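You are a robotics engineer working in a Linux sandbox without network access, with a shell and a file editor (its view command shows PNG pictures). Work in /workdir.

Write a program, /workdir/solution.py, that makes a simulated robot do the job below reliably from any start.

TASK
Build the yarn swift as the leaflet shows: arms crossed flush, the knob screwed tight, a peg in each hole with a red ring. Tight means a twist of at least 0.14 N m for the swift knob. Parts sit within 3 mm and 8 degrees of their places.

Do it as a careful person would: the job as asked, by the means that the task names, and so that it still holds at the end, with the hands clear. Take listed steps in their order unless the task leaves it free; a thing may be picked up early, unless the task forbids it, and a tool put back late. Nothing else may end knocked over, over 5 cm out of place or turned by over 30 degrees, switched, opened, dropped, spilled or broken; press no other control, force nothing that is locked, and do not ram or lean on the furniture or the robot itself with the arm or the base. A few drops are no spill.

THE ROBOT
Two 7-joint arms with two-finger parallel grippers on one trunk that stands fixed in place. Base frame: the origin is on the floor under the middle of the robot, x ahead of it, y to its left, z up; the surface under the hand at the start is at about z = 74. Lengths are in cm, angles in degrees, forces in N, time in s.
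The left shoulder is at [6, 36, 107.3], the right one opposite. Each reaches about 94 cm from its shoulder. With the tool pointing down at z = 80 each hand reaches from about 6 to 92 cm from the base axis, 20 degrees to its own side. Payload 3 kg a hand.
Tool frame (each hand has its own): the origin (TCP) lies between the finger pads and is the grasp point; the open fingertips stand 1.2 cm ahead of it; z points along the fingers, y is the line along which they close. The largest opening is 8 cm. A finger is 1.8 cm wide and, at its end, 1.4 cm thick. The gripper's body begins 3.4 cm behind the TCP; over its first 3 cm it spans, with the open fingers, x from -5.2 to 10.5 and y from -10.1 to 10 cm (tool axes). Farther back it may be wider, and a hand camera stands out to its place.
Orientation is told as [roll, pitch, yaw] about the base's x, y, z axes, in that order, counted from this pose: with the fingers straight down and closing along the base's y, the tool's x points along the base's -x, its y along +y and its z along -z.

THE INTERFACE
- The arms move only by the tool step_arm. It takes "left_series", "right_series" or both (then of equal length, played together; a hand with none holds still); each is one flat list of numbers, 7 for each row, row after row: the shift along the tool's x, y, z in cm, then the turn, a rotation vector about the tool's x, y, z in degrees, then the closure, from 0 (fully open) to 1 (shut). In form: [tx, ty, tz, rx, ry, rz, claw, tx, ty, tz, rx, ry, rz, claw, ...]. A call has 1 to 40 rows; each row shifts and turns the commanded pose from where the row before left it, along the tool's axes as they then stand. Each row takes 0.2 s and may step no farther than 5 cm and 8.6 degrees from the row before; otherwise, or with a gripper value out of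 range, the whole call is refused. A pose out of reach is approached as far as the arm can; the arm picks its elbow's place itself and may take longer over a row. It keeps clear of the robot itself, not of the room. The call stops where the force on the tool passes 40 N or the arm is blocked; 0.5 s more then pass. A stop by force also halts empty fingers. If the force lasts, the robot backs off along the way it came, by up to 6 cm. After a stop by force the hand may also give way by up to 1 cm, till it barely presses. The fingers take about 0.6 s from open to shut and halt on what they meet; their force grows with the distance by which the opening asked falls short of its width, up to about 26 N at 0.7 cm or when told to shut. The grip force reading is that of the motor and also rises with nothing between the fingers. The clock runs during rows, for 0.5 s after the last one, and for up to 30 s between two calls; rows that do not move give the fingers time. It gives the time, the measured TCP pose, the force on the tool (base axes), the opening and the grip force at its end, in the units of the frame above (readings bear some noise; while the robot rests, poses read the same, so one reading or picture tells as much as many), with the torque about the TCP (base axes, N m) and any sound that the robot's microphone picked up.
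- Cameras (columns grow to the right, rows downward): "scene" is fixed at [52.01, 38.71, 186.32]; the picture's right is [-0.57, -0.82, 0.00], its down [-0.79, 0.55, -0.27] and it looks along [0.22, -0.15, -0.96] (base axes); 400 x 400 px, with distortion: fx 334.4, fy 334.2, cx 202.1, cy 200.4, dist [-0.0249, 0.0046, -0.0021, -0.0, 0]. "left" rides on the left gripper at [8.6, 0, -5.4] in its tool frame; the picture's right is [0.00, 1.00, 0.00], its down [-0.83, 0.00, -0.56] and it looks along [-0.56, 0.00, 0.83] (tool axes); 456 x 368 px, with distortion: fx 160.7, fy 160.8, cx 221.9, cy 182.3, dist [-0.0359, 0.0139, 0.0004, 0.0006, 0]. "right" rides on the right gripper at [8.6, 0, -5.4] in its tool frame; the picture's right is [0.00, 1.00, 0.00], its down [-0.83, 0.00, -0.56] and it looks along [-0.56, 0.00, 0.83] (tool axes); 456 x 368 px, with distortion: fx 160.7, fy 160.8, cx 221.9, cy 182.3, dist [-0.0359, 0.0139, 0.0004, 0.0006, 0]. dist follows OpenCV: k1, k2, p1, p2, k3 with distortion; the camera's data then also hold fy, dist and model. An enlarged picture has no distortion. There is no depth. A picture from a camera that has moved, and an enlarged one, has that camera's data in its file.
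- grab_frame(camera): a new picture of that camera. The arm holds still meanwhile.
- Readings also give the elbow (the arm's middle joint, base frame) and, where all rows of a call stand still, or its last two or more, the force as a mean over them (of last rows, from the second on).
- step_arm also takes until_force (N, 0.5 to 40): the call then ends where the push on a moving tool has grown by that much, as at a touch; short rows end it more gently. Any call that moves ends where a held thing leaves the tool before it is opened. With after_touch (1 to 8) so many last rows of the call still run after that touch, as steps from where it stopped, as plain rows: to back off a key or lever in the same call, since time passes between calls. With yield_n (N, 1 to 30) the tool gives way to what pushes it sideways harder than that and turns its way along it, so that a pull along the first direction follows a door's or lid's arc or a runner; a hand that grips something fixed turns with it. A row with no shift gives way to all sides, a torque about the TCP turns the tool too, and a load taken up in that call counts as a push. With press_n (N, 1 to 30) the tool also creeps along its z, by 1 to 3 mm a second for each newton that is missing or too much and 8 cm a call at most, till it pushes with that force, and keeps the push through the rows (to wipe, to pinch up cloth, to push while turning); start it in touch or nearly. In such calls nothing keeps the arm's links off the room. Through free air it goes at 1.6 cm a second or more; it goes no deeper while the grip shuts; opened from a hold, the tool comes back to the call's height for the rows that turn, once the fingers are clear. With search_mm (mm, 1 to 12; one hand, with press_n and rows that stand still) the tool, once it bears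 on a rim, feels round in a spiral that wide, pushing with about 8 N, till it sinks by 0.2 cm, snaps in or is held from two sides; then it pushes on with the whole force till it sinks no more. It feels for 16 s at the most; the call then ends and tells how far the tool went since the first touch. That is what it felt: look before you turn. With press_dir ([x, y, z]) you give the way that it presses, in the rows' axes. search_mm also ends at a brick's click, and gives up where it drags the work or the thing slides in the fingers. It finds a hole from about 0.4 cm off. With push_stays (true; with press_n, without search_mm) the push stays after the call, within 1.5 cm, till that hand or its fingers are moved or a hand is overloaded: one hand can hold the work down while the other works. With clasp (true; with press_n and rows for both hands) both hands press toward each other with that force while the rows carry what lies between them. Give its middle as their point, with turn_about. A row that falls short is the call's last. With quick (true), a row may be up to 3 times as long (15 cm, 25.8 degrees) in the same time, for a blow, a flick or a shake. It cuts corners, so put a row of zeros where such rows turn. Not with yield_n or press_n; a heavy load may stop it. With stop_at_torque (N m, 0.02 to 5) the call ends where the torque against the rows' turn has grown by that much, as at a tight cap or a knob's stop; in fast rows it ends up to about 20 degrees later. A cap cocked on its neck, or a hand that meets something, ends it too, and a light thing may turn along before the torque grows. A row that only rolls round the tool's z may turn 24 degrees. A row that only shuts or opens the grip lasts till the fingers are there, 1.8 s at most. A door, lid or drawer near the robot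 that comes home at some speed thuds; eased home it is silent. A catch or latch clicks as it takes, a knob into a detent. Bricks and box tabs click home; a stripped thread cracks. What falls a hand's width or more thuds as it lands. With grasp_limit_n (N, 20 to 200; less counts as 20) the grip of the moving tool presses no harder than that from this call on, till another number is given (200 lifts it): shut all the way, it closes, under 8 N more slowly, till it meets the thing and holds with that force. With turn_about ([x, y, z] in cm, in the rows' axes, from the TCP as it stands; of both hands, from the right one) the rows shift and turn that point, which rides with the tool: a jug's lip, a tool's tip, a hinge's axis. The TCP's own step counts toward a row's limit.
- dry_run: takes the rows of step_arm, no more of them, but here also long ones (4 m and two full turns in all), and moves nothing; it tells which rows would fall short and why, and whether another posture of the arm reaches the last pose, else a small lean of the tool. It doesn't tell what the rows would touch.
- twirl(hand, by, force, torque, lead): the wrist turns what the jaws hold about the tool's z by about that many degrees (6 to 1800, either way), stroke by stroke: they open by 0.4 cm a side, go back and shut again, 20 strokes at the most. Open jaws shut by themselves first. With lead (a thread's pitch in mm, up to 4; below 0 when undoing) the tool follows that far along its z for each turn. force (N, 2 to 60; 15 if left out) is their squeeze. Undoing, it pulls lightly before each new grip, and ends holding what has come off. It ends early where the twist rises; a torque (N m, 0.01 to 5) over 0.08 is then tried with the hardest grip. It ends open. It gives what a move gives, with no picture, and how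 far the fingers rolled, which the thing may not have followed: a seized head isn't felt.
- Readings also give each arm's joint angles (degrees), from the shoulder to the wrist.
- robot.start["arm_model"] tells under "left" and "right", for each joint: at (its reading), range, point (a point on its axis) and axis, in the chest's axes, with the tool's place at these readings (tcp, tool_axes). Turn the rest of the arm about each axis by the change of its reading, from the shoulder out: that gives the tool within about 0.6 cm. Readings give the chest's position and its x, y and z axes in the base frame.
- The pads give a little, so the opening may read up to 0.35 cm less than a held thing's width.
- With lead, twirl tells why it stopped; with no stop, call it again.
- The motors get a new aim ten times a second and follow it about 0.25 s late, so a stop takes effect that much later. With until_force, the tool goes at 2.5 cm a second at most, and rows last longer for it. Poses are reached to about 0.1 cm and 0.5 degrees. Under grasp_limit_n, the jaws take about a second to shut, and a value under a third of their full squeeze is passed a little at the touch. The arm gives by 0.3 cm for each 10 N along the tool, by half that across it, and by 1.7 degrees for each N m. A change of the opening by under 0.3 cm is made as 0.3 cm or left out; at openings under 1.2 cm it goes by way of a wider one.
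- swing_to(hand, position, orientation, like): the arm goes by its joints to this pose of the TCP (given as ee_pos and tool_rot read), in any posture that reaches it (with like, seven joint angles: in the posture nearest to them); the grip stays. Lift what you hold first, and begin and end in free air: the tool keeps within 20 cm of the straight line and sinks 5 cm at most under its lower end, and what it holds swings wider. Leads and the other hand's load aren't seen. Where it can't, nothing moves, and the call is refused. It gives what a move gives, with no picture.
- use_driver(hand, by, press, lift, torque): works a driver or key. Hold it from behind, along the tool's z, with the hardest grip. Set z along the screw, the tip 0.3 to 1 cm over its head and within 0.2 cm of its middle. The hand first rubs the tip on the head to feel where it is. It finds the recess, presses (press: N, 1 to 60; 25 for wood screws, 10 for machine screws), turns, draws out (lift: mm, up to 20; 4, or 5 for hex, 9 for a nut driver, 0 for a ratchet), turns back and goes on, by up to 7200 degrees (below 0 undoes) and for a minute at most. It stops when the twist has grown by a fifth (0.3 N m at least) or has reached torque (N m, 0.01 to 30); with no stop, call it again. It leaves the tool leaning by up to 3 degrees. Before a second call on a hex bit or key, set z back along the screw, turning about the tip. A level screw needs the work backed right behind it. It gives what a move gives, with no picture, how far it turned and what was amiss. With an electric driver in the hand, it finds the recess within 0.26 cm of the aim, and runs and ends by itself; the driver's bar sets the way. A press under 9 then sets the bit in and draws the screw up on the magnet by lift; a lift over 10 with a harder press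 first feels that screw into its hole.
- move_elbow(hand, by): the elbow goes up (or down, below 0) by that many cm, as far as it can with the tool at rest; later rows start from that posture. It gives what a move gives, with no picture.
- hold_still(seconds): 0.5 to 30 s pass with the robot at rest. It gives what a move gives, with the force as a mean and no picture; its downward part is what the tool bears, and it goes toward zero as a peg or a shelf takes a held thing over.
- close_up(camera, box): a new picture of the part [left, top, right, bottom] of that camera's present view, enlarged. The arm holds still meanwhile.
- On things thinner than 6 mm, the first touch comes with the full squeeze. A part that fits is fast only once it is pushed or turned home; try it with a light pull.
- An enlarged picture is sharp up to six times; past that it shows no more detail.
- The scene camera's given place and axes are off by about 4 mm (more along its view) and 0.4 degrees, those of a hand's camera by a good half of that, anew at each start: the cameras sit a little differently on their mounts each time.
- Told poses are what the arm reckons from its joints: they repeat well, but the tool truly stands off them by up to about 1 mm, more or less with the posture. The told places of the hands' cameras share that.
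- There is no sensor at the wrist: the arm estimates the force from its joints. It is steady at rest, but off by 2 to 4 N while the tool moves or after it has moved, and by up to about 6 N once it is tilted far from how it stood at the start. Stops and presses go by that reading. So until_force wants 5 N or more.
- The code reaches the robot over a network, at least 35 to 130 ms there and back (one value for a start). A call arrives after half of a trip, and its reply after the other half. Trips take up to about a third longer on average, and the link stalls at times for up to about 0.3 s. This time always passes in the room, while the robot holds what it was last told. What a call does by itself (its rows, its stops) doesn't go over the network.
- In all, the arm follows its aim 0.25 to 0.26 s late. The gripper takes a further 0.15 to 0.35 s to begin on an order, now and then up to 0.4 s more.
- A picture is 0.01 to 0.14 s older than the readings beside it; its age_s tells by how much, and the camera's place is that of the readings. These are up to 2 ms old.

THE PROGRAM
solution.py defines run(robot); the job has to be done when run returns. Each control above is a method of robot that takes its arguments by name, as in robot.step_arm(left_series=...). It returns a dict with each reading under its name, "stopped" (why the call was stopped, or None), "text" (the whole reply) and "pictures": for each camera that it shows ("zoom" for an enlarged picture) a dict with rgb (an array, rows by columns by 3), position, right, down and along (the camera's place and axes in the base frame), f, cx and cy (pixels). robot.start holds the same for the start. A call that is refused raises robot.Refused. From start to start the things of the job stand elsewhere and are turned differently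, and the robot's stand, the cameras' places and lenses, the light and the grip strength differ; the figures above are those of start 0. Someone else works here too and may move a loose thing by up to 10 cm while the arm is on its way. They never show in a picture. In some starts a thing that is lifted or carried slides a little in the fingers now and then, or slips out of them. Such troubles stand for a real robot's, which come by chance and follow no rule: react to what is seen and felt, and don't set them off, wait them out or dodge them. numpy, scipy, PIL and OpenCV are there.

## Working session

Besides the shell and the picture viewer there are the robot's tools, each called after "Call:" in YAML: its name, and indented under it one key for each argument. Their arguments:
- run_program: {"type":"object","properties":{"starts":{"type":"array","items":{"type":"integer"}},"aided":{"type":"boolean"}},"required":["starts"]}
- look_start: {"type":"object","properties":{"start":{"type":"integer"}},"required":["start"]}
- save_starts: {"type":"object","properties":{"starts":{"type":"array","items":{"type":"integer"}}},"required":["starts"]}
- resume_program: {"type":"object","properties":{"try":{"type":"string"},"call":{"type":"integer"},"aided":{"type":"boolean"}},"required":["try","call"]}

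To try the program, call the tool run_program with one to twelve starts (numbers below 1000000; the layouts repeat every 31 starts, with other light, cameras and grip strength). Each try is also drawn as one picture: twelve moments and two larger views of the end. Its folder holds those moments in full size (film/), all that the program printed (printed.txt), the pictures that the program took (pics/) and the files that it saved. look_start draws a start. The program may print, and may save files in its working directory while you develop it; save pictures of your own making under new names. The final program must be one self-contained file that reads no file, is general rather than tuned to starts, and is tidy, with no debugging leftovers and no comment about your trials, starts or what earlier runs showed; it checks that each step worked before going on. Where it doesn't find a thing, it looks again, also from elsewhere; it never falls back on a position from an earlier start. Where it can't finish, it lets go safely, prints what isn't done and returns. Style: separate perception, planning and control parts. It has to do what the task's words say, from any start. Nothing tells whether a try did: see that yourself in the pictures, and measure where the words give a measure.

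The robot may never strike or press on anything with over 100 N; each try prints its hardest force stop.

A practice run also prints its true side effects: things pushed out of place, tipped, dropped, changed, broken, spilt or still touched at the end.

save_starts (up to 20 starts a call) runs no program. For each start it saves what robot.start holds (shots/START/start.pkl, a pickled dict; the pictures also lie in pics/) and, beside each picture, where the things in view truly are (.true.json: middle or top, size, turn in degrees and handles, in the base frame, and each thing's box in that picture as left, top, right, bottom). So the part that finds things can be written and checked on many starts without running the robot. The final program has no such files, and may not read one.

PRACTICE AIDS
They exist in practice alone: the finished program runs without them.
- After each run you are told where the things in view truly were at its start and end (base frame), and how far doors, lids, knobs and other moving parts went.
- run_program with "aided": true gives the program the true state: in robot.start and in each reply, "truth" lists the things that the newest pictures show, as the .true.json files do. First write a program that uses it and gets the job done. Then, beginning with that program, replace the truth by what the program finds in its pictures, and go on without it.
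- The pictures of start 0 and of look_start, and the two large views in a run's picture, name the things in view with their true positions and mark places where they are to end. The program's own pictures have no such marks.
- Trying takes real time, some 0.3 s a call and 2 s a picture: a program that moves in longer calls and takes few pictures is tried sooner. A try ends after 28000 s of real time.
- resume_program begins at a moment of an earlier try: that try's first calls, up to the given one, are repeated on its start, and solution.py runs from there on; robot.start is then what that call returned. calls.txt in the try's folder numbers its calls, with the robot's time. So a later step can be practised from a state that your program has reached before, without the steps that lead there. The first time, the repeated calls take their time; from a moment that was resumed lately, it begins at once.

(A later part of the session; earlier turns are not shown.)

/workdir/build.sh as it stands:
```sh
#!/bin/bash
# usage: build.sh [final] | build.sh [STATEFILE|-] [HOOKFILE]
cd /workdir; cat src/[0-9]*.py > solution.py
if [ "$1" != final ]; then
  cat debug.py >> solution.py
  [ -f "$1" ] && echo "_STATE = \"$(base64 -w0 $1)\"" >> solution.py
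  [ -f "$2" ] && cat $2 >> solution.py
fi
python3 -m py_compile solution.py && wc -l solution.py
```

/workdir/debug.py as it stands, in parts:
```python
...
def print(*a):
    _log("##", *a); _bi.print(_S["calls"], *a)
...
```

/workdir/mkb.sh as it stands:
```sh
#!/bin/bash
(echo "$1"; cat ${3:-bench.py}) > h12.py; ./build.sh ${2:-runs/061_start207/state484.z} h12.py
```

Call:
resume_program:
  try: "runs/061_start207"
  call: 506
  aided: true

```text
start 207: the program ran to its end; ended at 710 s after 114 calls; force stops 0; side effects: swift peg2 is still touched; picture: runs/090_start207/film.png
truly, at the start (base frame, cm): swift foot middle [73.6, 18.6, 78.2], turned 38.0 degrees; bearing ring middle [82.7, -3.5, 74.5], turned 115.0 degrees; lower swift arm middle [78.9, 37.1, 75.0], turned 1.0 degrees; upper swift arm middle [83.4, 50.2, 75.0], turned 12.0 degrees; skein peg middle [76.0, -11.0, 79.9], turned -90.0 degrees; skein peg middle [76.0, -16.0, 79.9], turned -90.0 degrees; skein peg middle [76.0, -21.0, 79.9], turned -90.0 degrees; skein peg middle [76.0, -26.0, 79.9], turned -90.0 degrees; swift knob middle [69.1, -32.8, 75.3], turned 125.0 degrees
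truly, at the end (base frame, cm): swift foot middle [61.4, 4.0, 78.2], turned -63.0 degrees; lower swift arm middle [61.4, 4.0, 80.0], turned 176.0 degrees; upper swift arm middle [61.4, 4.0, 80.0], turned -94.0 degrees; skein peg middle [60.6, -7.9, 84.9], turned -139.0 degrees; skein peg middle [76.0, -16.0, 79.9], turned -90.0 degrees; skein peg middle [62.3, 16.0, 85.6], turned -139.0 degrees; skein peg middle [76.0, -26.0, 79.9], turned -90.0 degrees; swift knob middle [61.4, 4.0, 82.5], turned -122.0 degrees
[60.6, -7.9, 84.9] t0 [62.3, 16.0, 84.9] t0 w1.45 +0.00/-0.01/+0.03
[60.6, -7.9, 84.9] t0 [62.3, 16.0, 84.9] t0 w1.45 +0.05/-0.01/+1.00
[60.6, -7.9, 84.9] t0 [62.3, 16.0, 85.7] t0 w1.45 -0.04/-0.04/+1.81
[60.6, -7.9, 84.9] t0 [62.3, 16.0, 85.7] t0 w1.45 +0.04/+0.18/+1.78
[60.6, -7.9, 84.9] t0 [62.3, 16.0, 85.6] t0 w1.45 -0.02/+0.08/+1.77
[60.6, -7.9, 84.9] t0 [62.3, 16.0, 85.6] t0 w1.45 +0.00/-0.02/+1.75
[60.6, -7.9, 84.9] t0 [62.3, 16.0, 85.6] t0 w1.45 -0.03/+0.09/+1.77
hang no throw in 16
```

```bash
cd /workdir; grep -n '"peg"' -B3 -A4 src/12_parts.py | head -30
```

```text
74-        np.array([box(1.75, 1.0, 1.0, 2.5), box(1.0, 1.75, 1.0, 2.5), box(1.45, 1.45, 1.0, 2.5),
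75-                  box(1.1, 1.1, 0, 1.0)]),
76-        np.vstack([ball_ring(0.7, 1.55, 1.1), balls((0,), (0,), (0.7,), 1.2)])),
77:    "peg": Part(
78-        Turned([(0, 0), (0.35, 0), (0.498, 0.22), (0.498, TENON), (0.795, TENON), (0.795, 2.2),
79-                (0.648, 3.0), (0.648, 9.2), (0.89, 10.0), (0.6, PEG_LENGTH), (0, PEG_LENGTH)], spacing=0.12),
80-        np.array([box(0.55, 0.55, 0, TENON), box(0.85, 0.85, TENON, PEG_LENGTH)]),
81-        balls((0,), (0,), np.linspace(0.7, 9.95, 13), 0.9)),
--
85-
86-
87-def kind_of(name):
88:    return "peg" if name in PEGS else name
89-
90-
91-def part_of(name):
92-    return PARTS[kind_of(name)]
```

```bash
cd /workdir; ./mkb.sh "TAG='hang2'; N=24; SIG=0.06; BIAS=0; OFF=(0.06, -0.06)
FIRST='''
go(tip() + 0.12 * out); hand.open(2.6); chk(\"first\"); hand.open(1.45); res = []
'''
CYCLE='''
go(tip0 + 3.3 * UP, 0.4)
if k % 2: hand.close(); hand.open(1.45)
a = aim(0); go(a + 2.85 * UP, 0.5); go(a + 0.75 * UP); ts = on_cross(); res.append(\"%s %.1f t%.0f\" % (err()[:11], max(t[\"centre\"][2] for t in ts), max(t[\"tilt\"] for t in ts)))
if max(t[\"centre\"][2] for t in ts) < 85.2: hand.open(2.6); chk(\"release\", 0.6); hand.open(1.45)
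if k % 8 == 7: _bi.print(\"|\".join(res)); res = []
'''"
```

```text
2697 solution.py
```

Call:
resume_program:
  try: "runs/061_start207"
  call: 506
  aided: true

```text
start 207: the program ran to its end; ended at 621 s after 23 calls; force stops 0; side effects: swift peg2 is still touched; picture: runs/091_start207/film.png
truly, at the start (base frame, cm): swift foot middle [73.6, 18.6, 78.2], turned 38.0 degrees; bearing ring middle [82.7, -3.5, 74.5], turned 115.0 degrees; lower swift arm middle [78.9, 37.1, 75.0], turned 1.0 degrees; upper swift arm middle [83.4, 50.2, 75.0], turned 12.0 degrees; skein peg middle [76.0, -11.0, 79.9], turned -90.0 degrees; skein peg middle [76.0, -16.0, 79.9], turned -90.0 degrees; skein peg middle [76.0, -21.0, 79.9], turned -90.0 degrees; skein peg middle [76.0, -26.0, 79.9], turned -90.0 degrees; swift knob middle [69.1, -32.8, 75.3], turned 125.0 degrees
truly, at the end (base frame, cm): swift foot middle [61.4, 4.3, 78.7], turned -63.0 degrees; lower swift arm middle [61.4, 4.4, 80.6], turned 179.0 degrees; upper swift arm middle [61.4, 4.4, 80.6], turned -91.0 degrees; skein peg middle [73.0, -6.6, 74.8], turned 125.0 degrees; skein peg middle [76.0, -16.0, 79.9], turned -90.0 degrees; skein peg middle [61.8, 16.7, 83.2], turned -110.0 degrees; skein peg middle [76.0, -26.0, 79.9], turned -90.0 degrees; swift knob middle [61.4, 4.6, 83.0], turned -122.0 degrees
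Traceback (most recent call last):
  File "solution.py", line 2644, in run
    if not (_HOOK and _HOOK(job)): job.run()
                      ~~~~~^^^^^
  File "solution.py", line 2692, in _HOOK
    g["k"] = k; exec(CYCLE, g)
                ~~~~^^^^^^^^^^
  File "<string>", line 4, in <module>
ValueError: max() iterable argument is empty
```

```bash
cd /workdir; cat runs/091_start207/log.txt | cut -c1-200 | head -8; tail -19 runs/091_start207/joints.txt | cut -c1-60; ls runs/091_start207/pics | grep png | tr '\n' ' '; python3 - <<'E'
import cv2,glob,numpy as np
fs=sorted(glob.glob('/workdir/runs/091_start207/film/*.png'))[4:]
ims=[cv2.imread(f) for f in fs]; print(ims[0].shape,[f.split('/')[-1] for f in fs])
ps=[f for f in sorted(glob.glob('/workdir/runs/091_start207/pics/*right.png'))][-3:]
cv2.imwrite('/tmp/m1.png',np.hstack([cv2.resize(cv2.imread(p)[80:330,100:350],(420,420)) for p in ps]))
E
```

```text
[ 503  615.2]    -> close width 1.45
[ 507  620.8] Traceback (most recent call last):
  File "solution.py", line 2644, in run
    if not (_HOOK and _HOOK(job)): job.run()
                      ~~~~~^^^^^
  File "solution.py", line 2692, in _HOOK
    g["k"] = k; exec(CYCLE, g)
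                ~~~~^^^^^^^^^^
489 right [62.42, 15.99, 87.57] [0.1, 0.3, -4.5] [38.2, 53.8
490 right [62.41, 15.99, 87.55] [0.1, 0.3, -3.9] [38.1, 53.8
493 right [62.41, 15.99, 87.56] [0.1, 0.3, -3.9] [38.1, 53.8
494 right [62.4, 16.0, 90.82] [0.1, 0.3, -3.9] [38.1, 51.3, 
495 right [62.5, 15.97, 90.4] [0.1, 0.3, -3.9] [38.1, 51.8, 
496 right [62.5, 16.0, 88.21] [0.1, 0.3, -3.9] [38.2, 53.5, 
498 right [62.5, 16.01, 88.22] [0.1, 0.3, -3.9] [38.2, 53.4,
501 right [62.5, 16.01, 88.22] [0.1, 0.3, -3.9] [38.2, 53.4,
502 right [62.46, 16.01, 90.8] [0.1, 0.4, -3.9] [38.1, 51.5,
503 right [62.44, 16.03, 90.78] [0.1, 0.3, -3.9] [38.2, 51.5
504 right [62.44, 16.04, 90.79] [0.1, 0.3, -3.9] [38.2, 51.5
505 right [62.52, 15.99, 90.6] [0.1, 0.3, -4.1] [38.2, 51.7,
506 right [62.76, 16.48, 89.77] [1.3, -0.1, -4.1] [38.1, 52.
557_left.png 558_right.png 560_right.png 564_right.png 569_right.png 572_right.png 579_right.png (400, 640, 3) ['04_594s.png', '05_594s.png', '06_621s.png', '07_621s.png', '08_621s.png', '09_621s.png', '10_621s.png', '11_621s.png']
```

View /tmp/m1.png

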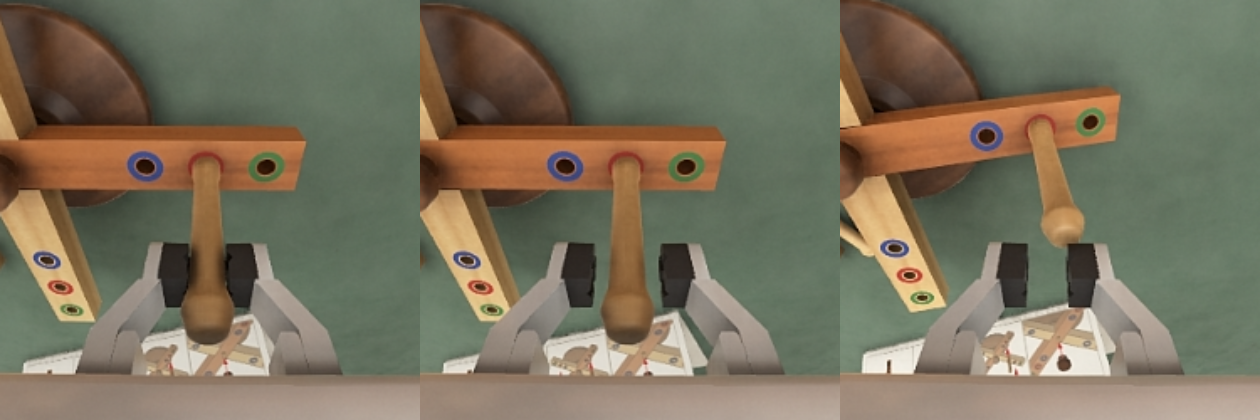

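```bash
cd /workdir; ./mkb.sh "TAG='P4'; N=18; SIG=0.045; BIAS=0; OFF=(0.06, -0.06)
FIRST='''
go(tip() + 0.12 * out); hand.open(2.6); chk(\"first\"); res = []
def own():
    ts = on_cross(); t = min(ts, key=lambda t: gap(t[\"centre\"], tip0)); return t[\"centre\"][2], t[\"tilt\"]
'''
CYCLE='''
hand.open(1.45); go(tip0 + 3.1 * UP, 0.4); go(tip0 + 3.1 * UP + 1.75 * out, 0.4); go(tip0 + 2.1 * UP + 1.75 * out, 0.3)
hand.close(); w = hand.width; a = aim(0); go(tip() + 0.6 * UP, 0.6); go(a + 2.7 * UP, 0.6); go(a + 2.3 * UP, 0.5)
hand.open(w + 0.3); w2 = hand.width; z, t = own()
res.append(\"%s w%.2f>%.2f z%.1f t%.0f\" % (err()[:11], w, w2, z, t))
go(a + 0.85 * UP); hand.open(2.6); chk(\"release\", 0.6); res[-1] += notes[-1][-7:]
if k % 3 == 2: _bi.print(\"|\".join(res)); res = []
'''"
```

```text
2700 solution.py
```

Call:
resume_program:
  try: "runs/061_start207"
  call: 506
  aided: true

```text
start 207: the program ran to its end; ended at 633 s after 36 calls; force stops 0; side effects: swift peg0 on the floor; picture: runs/092_start207/film.png
truly, at the start (base frame, cm): swift foot middle [73.6, 18.6, 78.2], turned 38.0 degrees; bearing ring middle [82.7, -3.5, 74.5], turned 115.0 degrees; lower swift arm middle [78.9, 37.1, 75.0], turned 1.0 degrees; upper swift arm middle [83.4, 50.2, 75.0], turned 12.0 degrees; skein peg middle [76.0, -11.0, 79.9], turned -90.0 degrees; skein peg middle [76.0, -16.0, 79.9], turned -90.0 degrees; skein peg middle [76.0, -21.0, 79.9], turned -90.0 degrees; skein peg middle [76.0, -26.0, 79.9], turned -90.0 degrees; swift knob middle [69.1, -32.8, 75.3], turned 125.0 degrees
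truly, at the end (base frame, cm): swift foot middle [61.4, 4.1, 78.2], turned -63.0 degrees; lower swift arm middle [61.4, 4.0, 80.0], turned 141.0 degrees; upper swift arm middle [61.4, 4.0, 80.0], turned -129.0 degrees; skein peg middle [76.0, -16.0, 79.9], turned -90.0 degrees; skein peg middle [73.6, 10.7, 75.4], turned -42.0 degrees; skein peg middle [76.0, -26.0, 79.9], turned -90.0 degrees; swift knob middle [61.4, 4.1, 82.5], turned -123.0 degrees
P4 THROW at 1 release 2.6 ['first +0.00/-0.01/+0.03 t[0, 0]', 'release -0.02/+0.08/+0.88 t[0, 0]', 'release +0.05/+0.01/+0.86 t[]']
```

```bash
cd /workdir; cat runs/092_start207/log.txt | cut -c1-120 | head -8; tail -22 runs/092_start207/joints.txt | cut -c1-36 | tr '\n' '|'; python3 - <<'E'
import cv2,glob,numpy as np
ps=[f for f in sorted(glob.glob('/workdir/runs/092_start207/pics/*right.png'))][-4:]
cv2.imwrite('/tmp/m1.png',np.hstack([cv2.resize(cv2.imread(p)[80:330,100:350],(330,330)) for p in ps]))
E
```

```text
[ 497  608.5]    -> close width 1.25
[ 511  623.9]    -> close width 1.27
[ 519  632.5]    SOUND heard: thud, thud
[ 520  632.5] end
493 right [62.41, 15.99, 87.56] [0.1|494 right [62.4, 16.01, 90.63] [0.2,|495 right [62.56, 17.67, 90.56] [0.1|496 right [62.59, 17.77, 89.68] [0.1|497 right [62.59, 17.77, 89.66] [0.1|498 right [62.6, 17.74, 90.25] [0.1,|499 right [62.46, 16.02, 90.25] [0.2|500 right [62.47, 15.92, 89.86] [0.1|501 right [62.47, 15.93, 89.76] [0.1|503 right [62.49, 15.97, 88.4] [0.1,|504 right [62.5, 15.96, 88.42] [0.1,|507 right [62.5, 15.96, 88.42] [0.1,|508 right [62.39, 15.99, 90.64] [0.2|509 right [62.45, 17.74, 90.61] [0.1|510 right [62.68, 17.7, 89.68] [0.1,|511 right [62.68, 17.7, 89.68] [0.1,|512 right [62.67, 17.7, 90.21] [0.1,|513 right [62.44, 16.07, 90.28] [0.2|514 right [62.45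, 16.08, 89.84] [0.1|515 right [62.44, 16.08, 89.8] [0.1,|517 right [62.45, 16.02, 88.38] [0.1|518 right [62.44, 16.03, 88.39] [0.1|
```

View /tmp/m1.png

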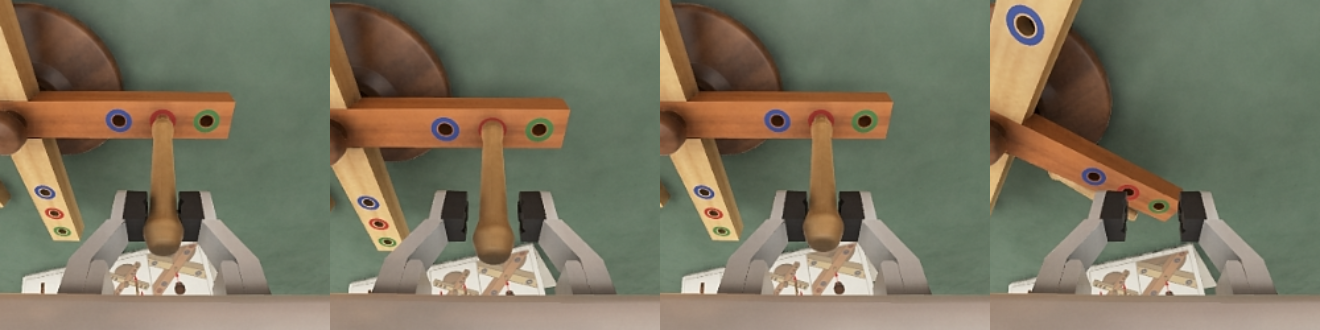

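```bash
cd /workdir; ./mkb.sh "TAG='P5'; N=16; SIG=0.045; BIAS=0; OFF=(0.06, -0.06)
FIRST='''
go(tip() + 0.12 * out); hand.open(2.6); chk(\"first\")
'''
CYCLE='''
hand.open(1.55); go(tip0 + 3.2 * UP, 0.3); chk(\"lift\", 0.5); a = aim(0); go(a + 3.2 * UP + 0.5 * out, 0.5); go(a + 3.3 * UP, 0.5); go(a + 2.95 * UP, 0.5)
go(a + 0.85 * UP); chk(\"lift\", 1.5); notes[-1] = \"lowered\" + notes[-1][4:]; hand.open(2.6); chk(\"release\", 1.0)
'''"
```

```text
2694 solution.py
```

Call:
resume_program:
  try: "runs/061_start207"
  call: 506
  aided: true

```text
start 207: the program ran to its end; ended at 837 s after 216 calls; force stops 0; side effects: swift peg2 is still touched; picture: runs/093_start207/film.png
truly, at the start (base frame, cm): swift foot middle [73.6, 18.6, 78.2], turned 38.0 degrees; bearing ring middle [82.7, -3.5, 74.5], turned 115.0 degrees; lower swift arm middle [78.9, 37.1, 75.0], turned 1.0 degrees; upper swift arm middle [83.4, 50.2, 75.0], turned 12.0 degrees; skein peg middle [76.0, -11.0, 79.9], turned -90.0 degrees; skein peg middle [76.0, -16.0, 79.9], turned -90.0 degrees; skein peg middle [76.0, -21.0, 79.9], turned -90.0 degrees; skein peg middle [76.0, -26.0, 79.9], turned -90.0 degrees; swift knob middle [69.1, -32.8, 75.3], turned 125.0 degrees
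truly, at the end (base frame, cm): swift foot middle [61.4, 4.0, 78.2], turned -63.0 degrees; lower swift arm middle [61.4, 4.0, 80.0], turned 176.0 degrees; upper swift arm middle [61.4, 4.0, 80.0], turned -94.0 degrees; skein peg middle [60.6, -7.9, 84.9], turned -139.0 degrees; skein peg middle [76.0, -16.0, 79.9], turned -90.0 degrees; skein peg middle [62.2, 16.0, 86.4], turned -139.0 degrees; skein peg middle [76.0, -26.0, 79.9], turned -90.0 degrees; swift knob middle [61.4, 4.0, 82.5], turned -122.0 degrees
P5 no throw in 16
```

```bash
cd /workdir; grep lowered runs/093_start207/notes.txt | cut -c9-19,26- | tr '\n' '|'; python3 - <<'E'
import cv2,glob,numpy as np
ps=[f for f in sorted(glob.glob('/workdir/runs/093_start207/pics/*right.png'))][-48:][2::3]
ims=[cv2.resize(cv2.imread(p)[150:300,180:270],(150,250)) for p in ps]
cv2.imwrite('/tmp/m1.png',np.vstack([np.hstack(ims[:8]),np.hstack(ims[8:])]))
E
```

```text
-0.09/-0.06 t[0, 0]|-0.08/-0.01 t[0, 0]|+0.03/+0.01 t[0, 0]|-0.02/-0.02 t[0, 0]|-0.01/+0.03 t[0, 0]|+0.03/+0.10 t[0, 0]|+0.03/+0.02 t[0, 0]|+0.01/-0.04 t[0, 0]|+0.00/+0.05 t[0, 0]|+0.04/+0.04 t[0, 0]|+0.04/+0.06 t[0, 0]|+0.01/+0.02 t[0, 0]|-0.07/+0.00 t[0, 0]|+0.02/-0.12 t[0, 0]|+0.02/+0.08 t[0, 0]|-0.04/+0.05 t[0, 2]|
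```

View /tmp/m1.png

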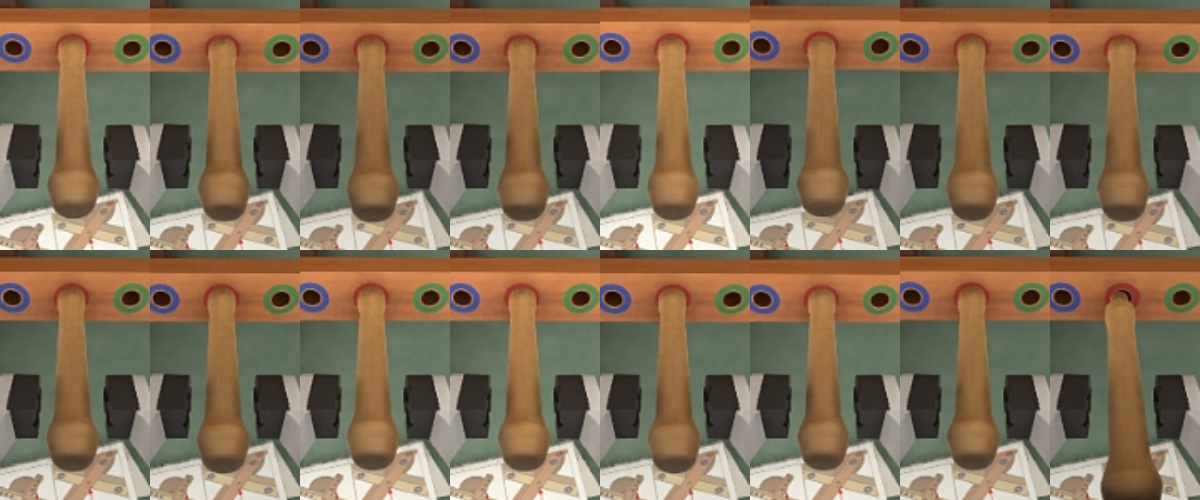

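```bash
cd /workdir; ls src; wc -l src/*; grep -n "def \|^class " src/40_job.py src/30_control.py
```

```text
00_base.py
11_fit.py
12_parts.py
13_survey.py
14_observer.py
20_plan.py
30_control.py
40_job.py
   124 src/00_base.py
   258 src/11_fit.py
   124 src/12_parts.py
   220 src/13_survey.py
   236 src/14_observer.py
   778 src/20_plan.py
   165 src/30_control.py
   609 src/40_job.py
  2514 total
src/40_job.py:23:class Job:
src/40_job.py:26:    def __init__(self, robot):
src/40_job.py:36:    def run(self):
src/40_job.py:50:    def attempt(self, action):
src/40_job.py:61:    def advance(self):
src/40_job.py:93:    def handle(self, name, ways):
src/40_job.py:113:    def make_room(self):
src/40_job.py:132:    def travel(self, hand, goal):
src/40_job.py:141:    def park(self, hand):
src/40_job.py:147:    def ready(self, name):
src/40_job.py:160:    def look(self, hand):
src/40_job.py:165:    def survey_rounds(self):
src/40_job.py:180:    def look_around(self):
src/40_job.py:193:    def views_of(self, position, height, count):
src/40_job.py:200:    def examine(self, name, hint):
src/40_job.py:209:    def calibrate(self, hand):
src/40_job.py:226:    def inspect(self, name=None):
src/40_job.py:251:    def reach_for(self, name, purpose):
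src/40_job.py:253:        def planned(hands):
src/40_job.py:282:    def clasp(self, hand, name):
src/40_job.py:288:    def fetch(self, name, purpose):
src/40_job.py:298:    def release(self, hand, pose):
src/40_job.py:304:    def withdraw(hand, opening):
src/40_job.py:310:    def set_down(self, hand, position):
src/40_job.py:314:    def set_aside(self, hand):
src/40_job.py:319:    def lay_at(self, hand, pose):
src/40_job.py:335:    def put_back(self, hand):
src/40_job.py:349:    def let_go(self, hand):
src/40_job.py:359:    def slide(self, slide):
src/40_job.py:371:    def rake_out(self, name):
src/40_job.py:388:    def push(self, hand, name, exits):
src/40_job.py:410:    def thread_on(self, hand):
src/40_job.py:436:    def lower_onto(self, hand, seat, search):
src/40_job.py:457:    def start_thread(self, hand, seat):
src/40_job.py:474:    def screw_down(self):
src/40_job.py:499:    def regrip_knob(self, hand):
src/40_job.py:521:    def tighten(hand, idle, twists):
src/40_job.py:526:        def tight():
src/40_job.py:541:    def fill_hole(self):
src/40_job.py:551:    def plant(self, hand):
src/40_job.py:577:    def rack_peg(self, hand):
src/40_job.py:599:    def leave_peg(self, hand, seat):
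src/40_job.py:608:def run(robot):
src/30_control.py:7:def camera_pose(picture):
src/30_control.py:12:class Hand:
src/30_control.py:15:    def __init__(self, robot, name):
src/30_control.py:25:    def read(self, key):
src/30_control.py:29:    def told_pose(self):
src/30_control.py:33:    def pose(self):
src/30_control.py:38:    def width(self):
src/30_control.py:42:    def twist(self):
src/30_control.py:46:    def swivel(self):
src/30_control.py:51:    def load_pose(self):
src/30_control.py:55:    def grip(self):
src/30_control.py:61:    def send(self, steps, **options):
src/30_control.py:72:    def follow(self, poses, **options):
src/30_control.py:83:    def glide(self, goal):
src/30_control.py:90:    def is_at(self, goal, distance, angle):
src/30_control.py:95:    def aligned(self, goal):
src/30_control.py:100:    def settle(self, goal):
src/30_control.py:107:    def probe(self, goal, force=7.0, step=0.4):
src/30_control.py:113:    def roll(self, angle, advance=0.0, rate=20, **options):
src/30_control.py:119:    def wiggle(self, radius, push=3):
src/30_control.py:125:    def square_up(self):
src/30_control.py:131:    def rise(self, height):
src/30_control.py:134:    def rest(self, seconds=0.5):
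src/30_control.py:138:    def open(self, opening):
src/30_control.py:142:    def close(self):
src/30_control.py:148:    def view(self, picture):
src/30_control.py:152:    def look(self):
src/30_control.py:158:    def look_closer(self, wide, points):
```

```bash
cd /workdir; cat src/30_control.py; sed -n 1,135p src/40_job.py
```

```text
# =============================================================================
# Control: one hand with its arm and its camera
# =============================================================================

def camera_pose(picture):
    axes = np.stack([picture["right"], picture["down"], picture["along"]], -1)
    return rigid(frame(picture["position"], axes))


class Hand:
    """Moves one arm, works its fingers and takes pictures with its camera."""

    def __init__(self, robot, name):
        self.robot, self.name = robot, name
        self.reading = robot.start
        self.closure, self.offset = 0.0, np.eye(4)
        self.load, self.held, self.origin = None, None, None
        self.told_mount = inverse(self.pose) @ camera_pose(robot.start["pictures"][name])
        self.mount = self.told_mount
        self.calibrations_left, self.failed_returns = 3, 0
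        self.heard_thud = False

    def read(self, key):
        return self.reading[f"{self.name}_{key}"]

    @property
    def told_pose(self):
        return frame(self.read("ee_pos"), turn(*self.read("tool_rot")) @ TOOL_DOWN)

    @property
    def pose(self):
        """The tool's pose as its camera's place gives it; the told one differs by up to a millimetre, with posture."""
        return self.told_pose @ self.offset

    @property
    def width(self):
        return self.read("width")

    @property
    def twist(self):
        return self.read("wrist_torque")[2]

    @property
    def swivel(self):
        """How far the upper arm has turned about itself; with many moves it drifts toward the joint's limit."""
        return abs(self.read("joint angles")[2])

    @property
    def load_pose(self):
        return self.pose @ self.held

    @property
    def grip(self):
        """Where the tool stands in the frame of its load."""
        return inverse(self.held)

    # ---- moving ----

    def send(self, steps, **options):
        """Plays rows of six numbers with the present closure, and tells why they stopped."""
        series = [float(value) for step in steps for value in (*step, self.closure)]
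        self.reading = self.robot.step_arm(**{f"{self.name}_series": series}, **options)
        self.heard_thud |= "thud" in self.reading["text"]
        stopped = self.reading["stopped"]
        if self.load and (self.width < hold_of(self.load).width - 0.6 or "left the tool" in (stopped or "")):
            slip, self.load = Slip(self.load, self.load_pose), None
            raise slip
        return stopped

    def follow(self, poses, **options):
        steps = []
        for before, after in zip([self.pose] + poses, poses):
            change = inverse(before) @ after
            steps.append(np.r_[change[:3, 3], Rotation.from_matrix(change[:3, :3]).as_rotvec(degrees=True)])
        for first in range(0, len(steps), 40):
            stopped = self.send(steps[first:first + 40], **options)
            if stopped:
                return stopped
        return None

    def glide(self, goal):
        """Goes straight to a pose through free air."""
        step, swing = (3.0, 6.5) if self.load else (4.6, 8.2)
        stopped = self.follow(glide_path(self.name, self.pose, goal, step, swing))
        if stopped or not self.is_at(goal, 1.5, 6):
            raise Setback(f"the {self.name} hand didn't get to its place ({stopped})")

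    def is_at(self, goal, distance, angle):
        error = inverse(self.pose) @ goal
        return (np.linalg.norm(error[:3, 3]) < distance
                and np.degrees(Rotation.from_matrix(error[:3, :3]).magnitude()) < angle)

    def aligned(self, goal):
        """The present pose, shifted so that the load, or else the TCP, comes to where it would be at the goal."""
        tip = self.held[:3, 3] if self.load else np.zeros(3)
        return shifted(self.pose, carry(goal, tip) - carry(self.pose, tip))

    def settle(self, goal):
        """Goes exactly to a pose.  The arm leaves out very small orders, so it comes from a little above."""
        above = shifted(goal, 0.35 * UP)
        if not self.is_at(above, 0.15, 1.0):
            self.glide(above)
        self.glide(self.aligned(goal))

    def probe(self, goal, force=7.0, step=0.4):
        """Goes slowly toward a pose, without turning; True if it met something on the way."""
        shift = self.aligned(goal)[:3, 3] - self.pose[:3, 3]
        count = max(round(np.linalg.norm(shift) / step), 1)
        return bool(self.follow([shifted(self.pose, shift * (k + 1) / count) for k in range(count)], until_force=force))

    def roll(self, angle, advance=0.0, rate=20, **options):
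        """Turns the tool about its own axis, clockwise as seen from above, by `rate` degrees a row."""
        count = int(np.ceil(abs(angle) / rate)) or 1
        if self.send([np.array([0, 0, advance, 0, 0, angle]) / count] * count, **options):
            raise Setback(f"the {self.name} hand was stopped while it turned")

    def wiggle(self, radius, push=3):
        """Goes once round a small level circle under a light push down."""
        start = self.pose
        self.follow([shifted(start, radius * heading(angle)) for angle in range(0, 391, 30)] + [start],
                    press_n=push, press_dir=[float(value) for value in -start[2, :3]])

    def square_up(self):
        """Brings the elbow back to the top, with the tool where it is."""
        position = self.read("ee_pos")
        self.reading = self.robot.swing_to(hand=self.name, position=position, orientation=self.read("tool_rot"),
                                           like=[float(bearing(self.name, position)), 12, 0, 110, 0, 58, 0])

    def rise(self, height):
        self.glide(shifted(self.pose, height * UP))

    def rest(self, seconds=0.5):
        self.reading = self.robot.hold_still(seconds=seconds)
        self.heard_thud |= "thud" in self.reading["text"]

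    def open(self, opening):
        self.load, self.closure = None, 1 - opening / 8
        self.send([np.zeros(6)])

    def close(self):
        self.closure = 1.0
        self.send([np.zeros(6)])

    # ---- looking ----

    def view(self, picture):
        tool = camera_pose(picture) @ inverse(self.told_mount)
        return View(picture, tool @ self.mount, tool, [(tool, hand_screens(self.width))])

    def look(self):
        self.rest()
        wide = self.view(self.robot.grab_frame(camera=self.name)["pictures"][self.name])
        self.offset = inverse(self.told_pose) @ wide.tool
        return wide

    def look_closer(self, wide, points):
        """An enlarged picture of the part of the wide view that holds these points."""
        pixels = np.clip(wide.project(points), 0, wide.size)
        low, high = pixels.min(0), pixels.max(0)
        half = wide.size * np.clip(((high - low + 10) / wide.size).max(), 1 / 6, 1) / 2
        middle = np.clip((low + high) / 2, half, wide.size - half)
        reply = self.robot.close_up(camera=self.name, box=[float(v) for v in (*(middle - half), *(middle + half))])
        return self.view(reply["pictures"]["zoom"])


# =============================================================================
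# Control: the job, step by step
# =============================================================================

PARKING = {"left": tool_pose((56, 70, 102), 34), "right": tool_pose((60, -58, 102), -22)}
SURVEY_STOPS = (("left", 54), ("right", -2), ("right", -28), ("left", 26))
SURVEY_ROUNDS = ((62, 103, 0, 8), (56, 98, 35, 20), (66, 101, -35, 0))  # x, z, yaw, tilt
# The wrist's turn, and where the tool stands from the thing that it shows to its camera: ahead, left, up.
CALIBRATION_STOPS = ((110, -3, 7, 20), (55, 3, -7, 24), (0, -2, 0, 15), (-55, -3, -7, 20), (-110, 3, 7, 24),
                     (-40, 2, 0, 15))
# Where a peg is tried, from where a hole of the rack seems to be: along and across the camera's view.
PECKS = ((0, 0), (0.2, 0), (-0.2, 0), (0, 0.18), (0, -0.18), (0.4, 0), (-0.4, 0),
         (0.25, 0.18), (-0.25, -0.18), (0.25, -0.18), (-0.25, 0.18))
# The same for a hole of the cross: outward along its arm, and across it.
AIMS = ((0.01, 0), (0, 0), (0.06, 0.04), (-0.06, -0.04), (0.1, -0.08), (-0.1, 0.08))
PITCH, STROKE = 0.15, 284
TIGHT, TIGHTENING_PUSH = 0.18, 6
PATIENCE = 14


class Job:
    """Builds the swift; after any setback it looks round again and takes up the step that is due."""

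    def __init__(self, robot):
        self.robot = robot
        self.hands = {name: Hand(robot, name) for name in HANDS}
        self.world = World()
        self.planner = Planner(self.world)
        self.observer = Observer(self.world)
        self.tight = False
        self.in_doubt = True
        self.out_of_reach = set()

    def run(self):
        record, stalls, done = 0, 0, False
        while not done and stalls < PATIENCE:
            done = self.attempt(self.advance)
            progress = len(self.world.mounted) + self.tight
            record, stalls = max(record, progress), 0 if progress > record else stalls + 1
        for hand in self.hands.values():
            for action in (self.put_back, self.let_go, self.park):
                self.attempt(functools.partial(action, hand))
        undone = [f"the {name} isn't mounted" for name in SEAT if name not in self.world.mounted]
        undone += ["the knob isn't tight"] * (not self.tight)
        undone += [f"{name} isn't in a red hole" for name in PEGS if name not in self.world.mounted]
        print("Not done: " + "; ".join(undone) if undone else "The swift is built.")

    def attempt(self, action):
        """Runs an action; a refused call and a fit that has no solution count as setbacks, too."""
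        try:
            return action()
        except (Setback, self.robot.Refused, ValueError) as setback:
            print("setback:", setback)
            if isinstance(setback, Slip):
                self.world.lost[setback.name] = setback.pose
            self.in_doubt = True
            return False

    def advance(self):
        """Does the step that is due; True once the swift is seen to be complete."""
        world = self.world
        if self.in_doubt or any(hand.heard_thud for hand in self.hands.values()):
            self.in_doubt = True
            for hand in self.hands.values():
                self.put_back(hand)
            self.look_around()
            self.in_doubt = self.hands["left"].heard_thud = self.hands["right"].heard_thud = False
        if "foot" not in world.poses or "rack" not in world.poses:
            raise Setback("the foot and the rack have to be found first")
        for name in HANDS:
            if self.hands[name].calibrations_left:
                self.ready(name)
        to_spot = (Planner.pick_for_spot, self.set_aside)
        tipped = [name for name, pose in world.poses.items() if is_tipped(name, pose) and name not in self.out_of_reach]
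        due = [name for name in SEAT if name not in world.mounted]
        if tipped:
            self.handle(tipped[0], [(Planner.pick_for_rack, self.rack_peg)] * (tipped[0] in PEGS) + [to_spot])
        elif "lower arm" in due and self.make_room():
            pass
        elif due:
            self.handle(due[0], [(Planner.pick_for_seat, self.thread_on), to_spot])
        elif not self.tight:
            self.screw_down()
        elif world.empty_holes():
            self.fill_hole()
        else:
            self.inspect()
            return self.tight and not world.empty_holes()
        return False

    def handle(self, name, ways):
        """Deals with a part in the first of the ways that is open, or else makes way to it.

        Each way is a pair: the planner's method that finds a grasp, and what is then done with the load.
        """
        if name not in self.world.poses or name in self.out_of_reach:
            self.out_of_reach.clear()
            raise Setback(f"the {name} isn't at hand")
        for purpose, deliver in ways:
            aim = Planner.pick_plainly if deliver in (self.set_aside, self.rack_peg) else purpose
            grasp = purpose(self.planner, name)
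            if not (grasp and self.world.planted()):
                slide = self.planner.spin(lambda planner: cost_of(aim(planner, name)), 5.0)
                if slide:
                    return self.slide(slide)
            if grasp:
                return deliver(self.fetch(name, purpose))
        slide = None if aim(self.planner, name) else self.planner.slide_for(name, aim)
        return self.slide(slide) if slide else self.rake_out(name)

    def make_room(self):
        """Deals with one thing that isn't well placed for building; False if all are."""
        world, planner = self.world, self.planner
        site = world.axis if world.mounted else planner.site()
        small = world.loose(("ring", "knob"))
        if site is None:
            awkward = sorted(world.loose(ARMS), key=lambda name: gap(world.poses[name][:3, 3], world.axis))
        elif gap(site, world.axis) > 1:
            awkward = [name for name in small if gap(world.poses[name][:3, 3], site) < 11.5] + ["foot"]
        else:
            awkward = [name for name in small if not planner.mountable(name)]
        if awkward[:1] == ["foot"]:
            self.handle("foot", [(Planner.pick_for_site, lambda hand: self.set_down(hand, site))])
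        elif awkward:
            self.handle(awkward[0], [(Planner.pick_for_spot, self.set_aside)])
        return bool(awkward)

    # ---- getting about ----

    def travel(self, hand, goal):
        load = hand.load and (hand.load, hand.held)
        route = self.planner.route(hand.name, hand.pose, goal, hand.width, load)
        if route is None:
```

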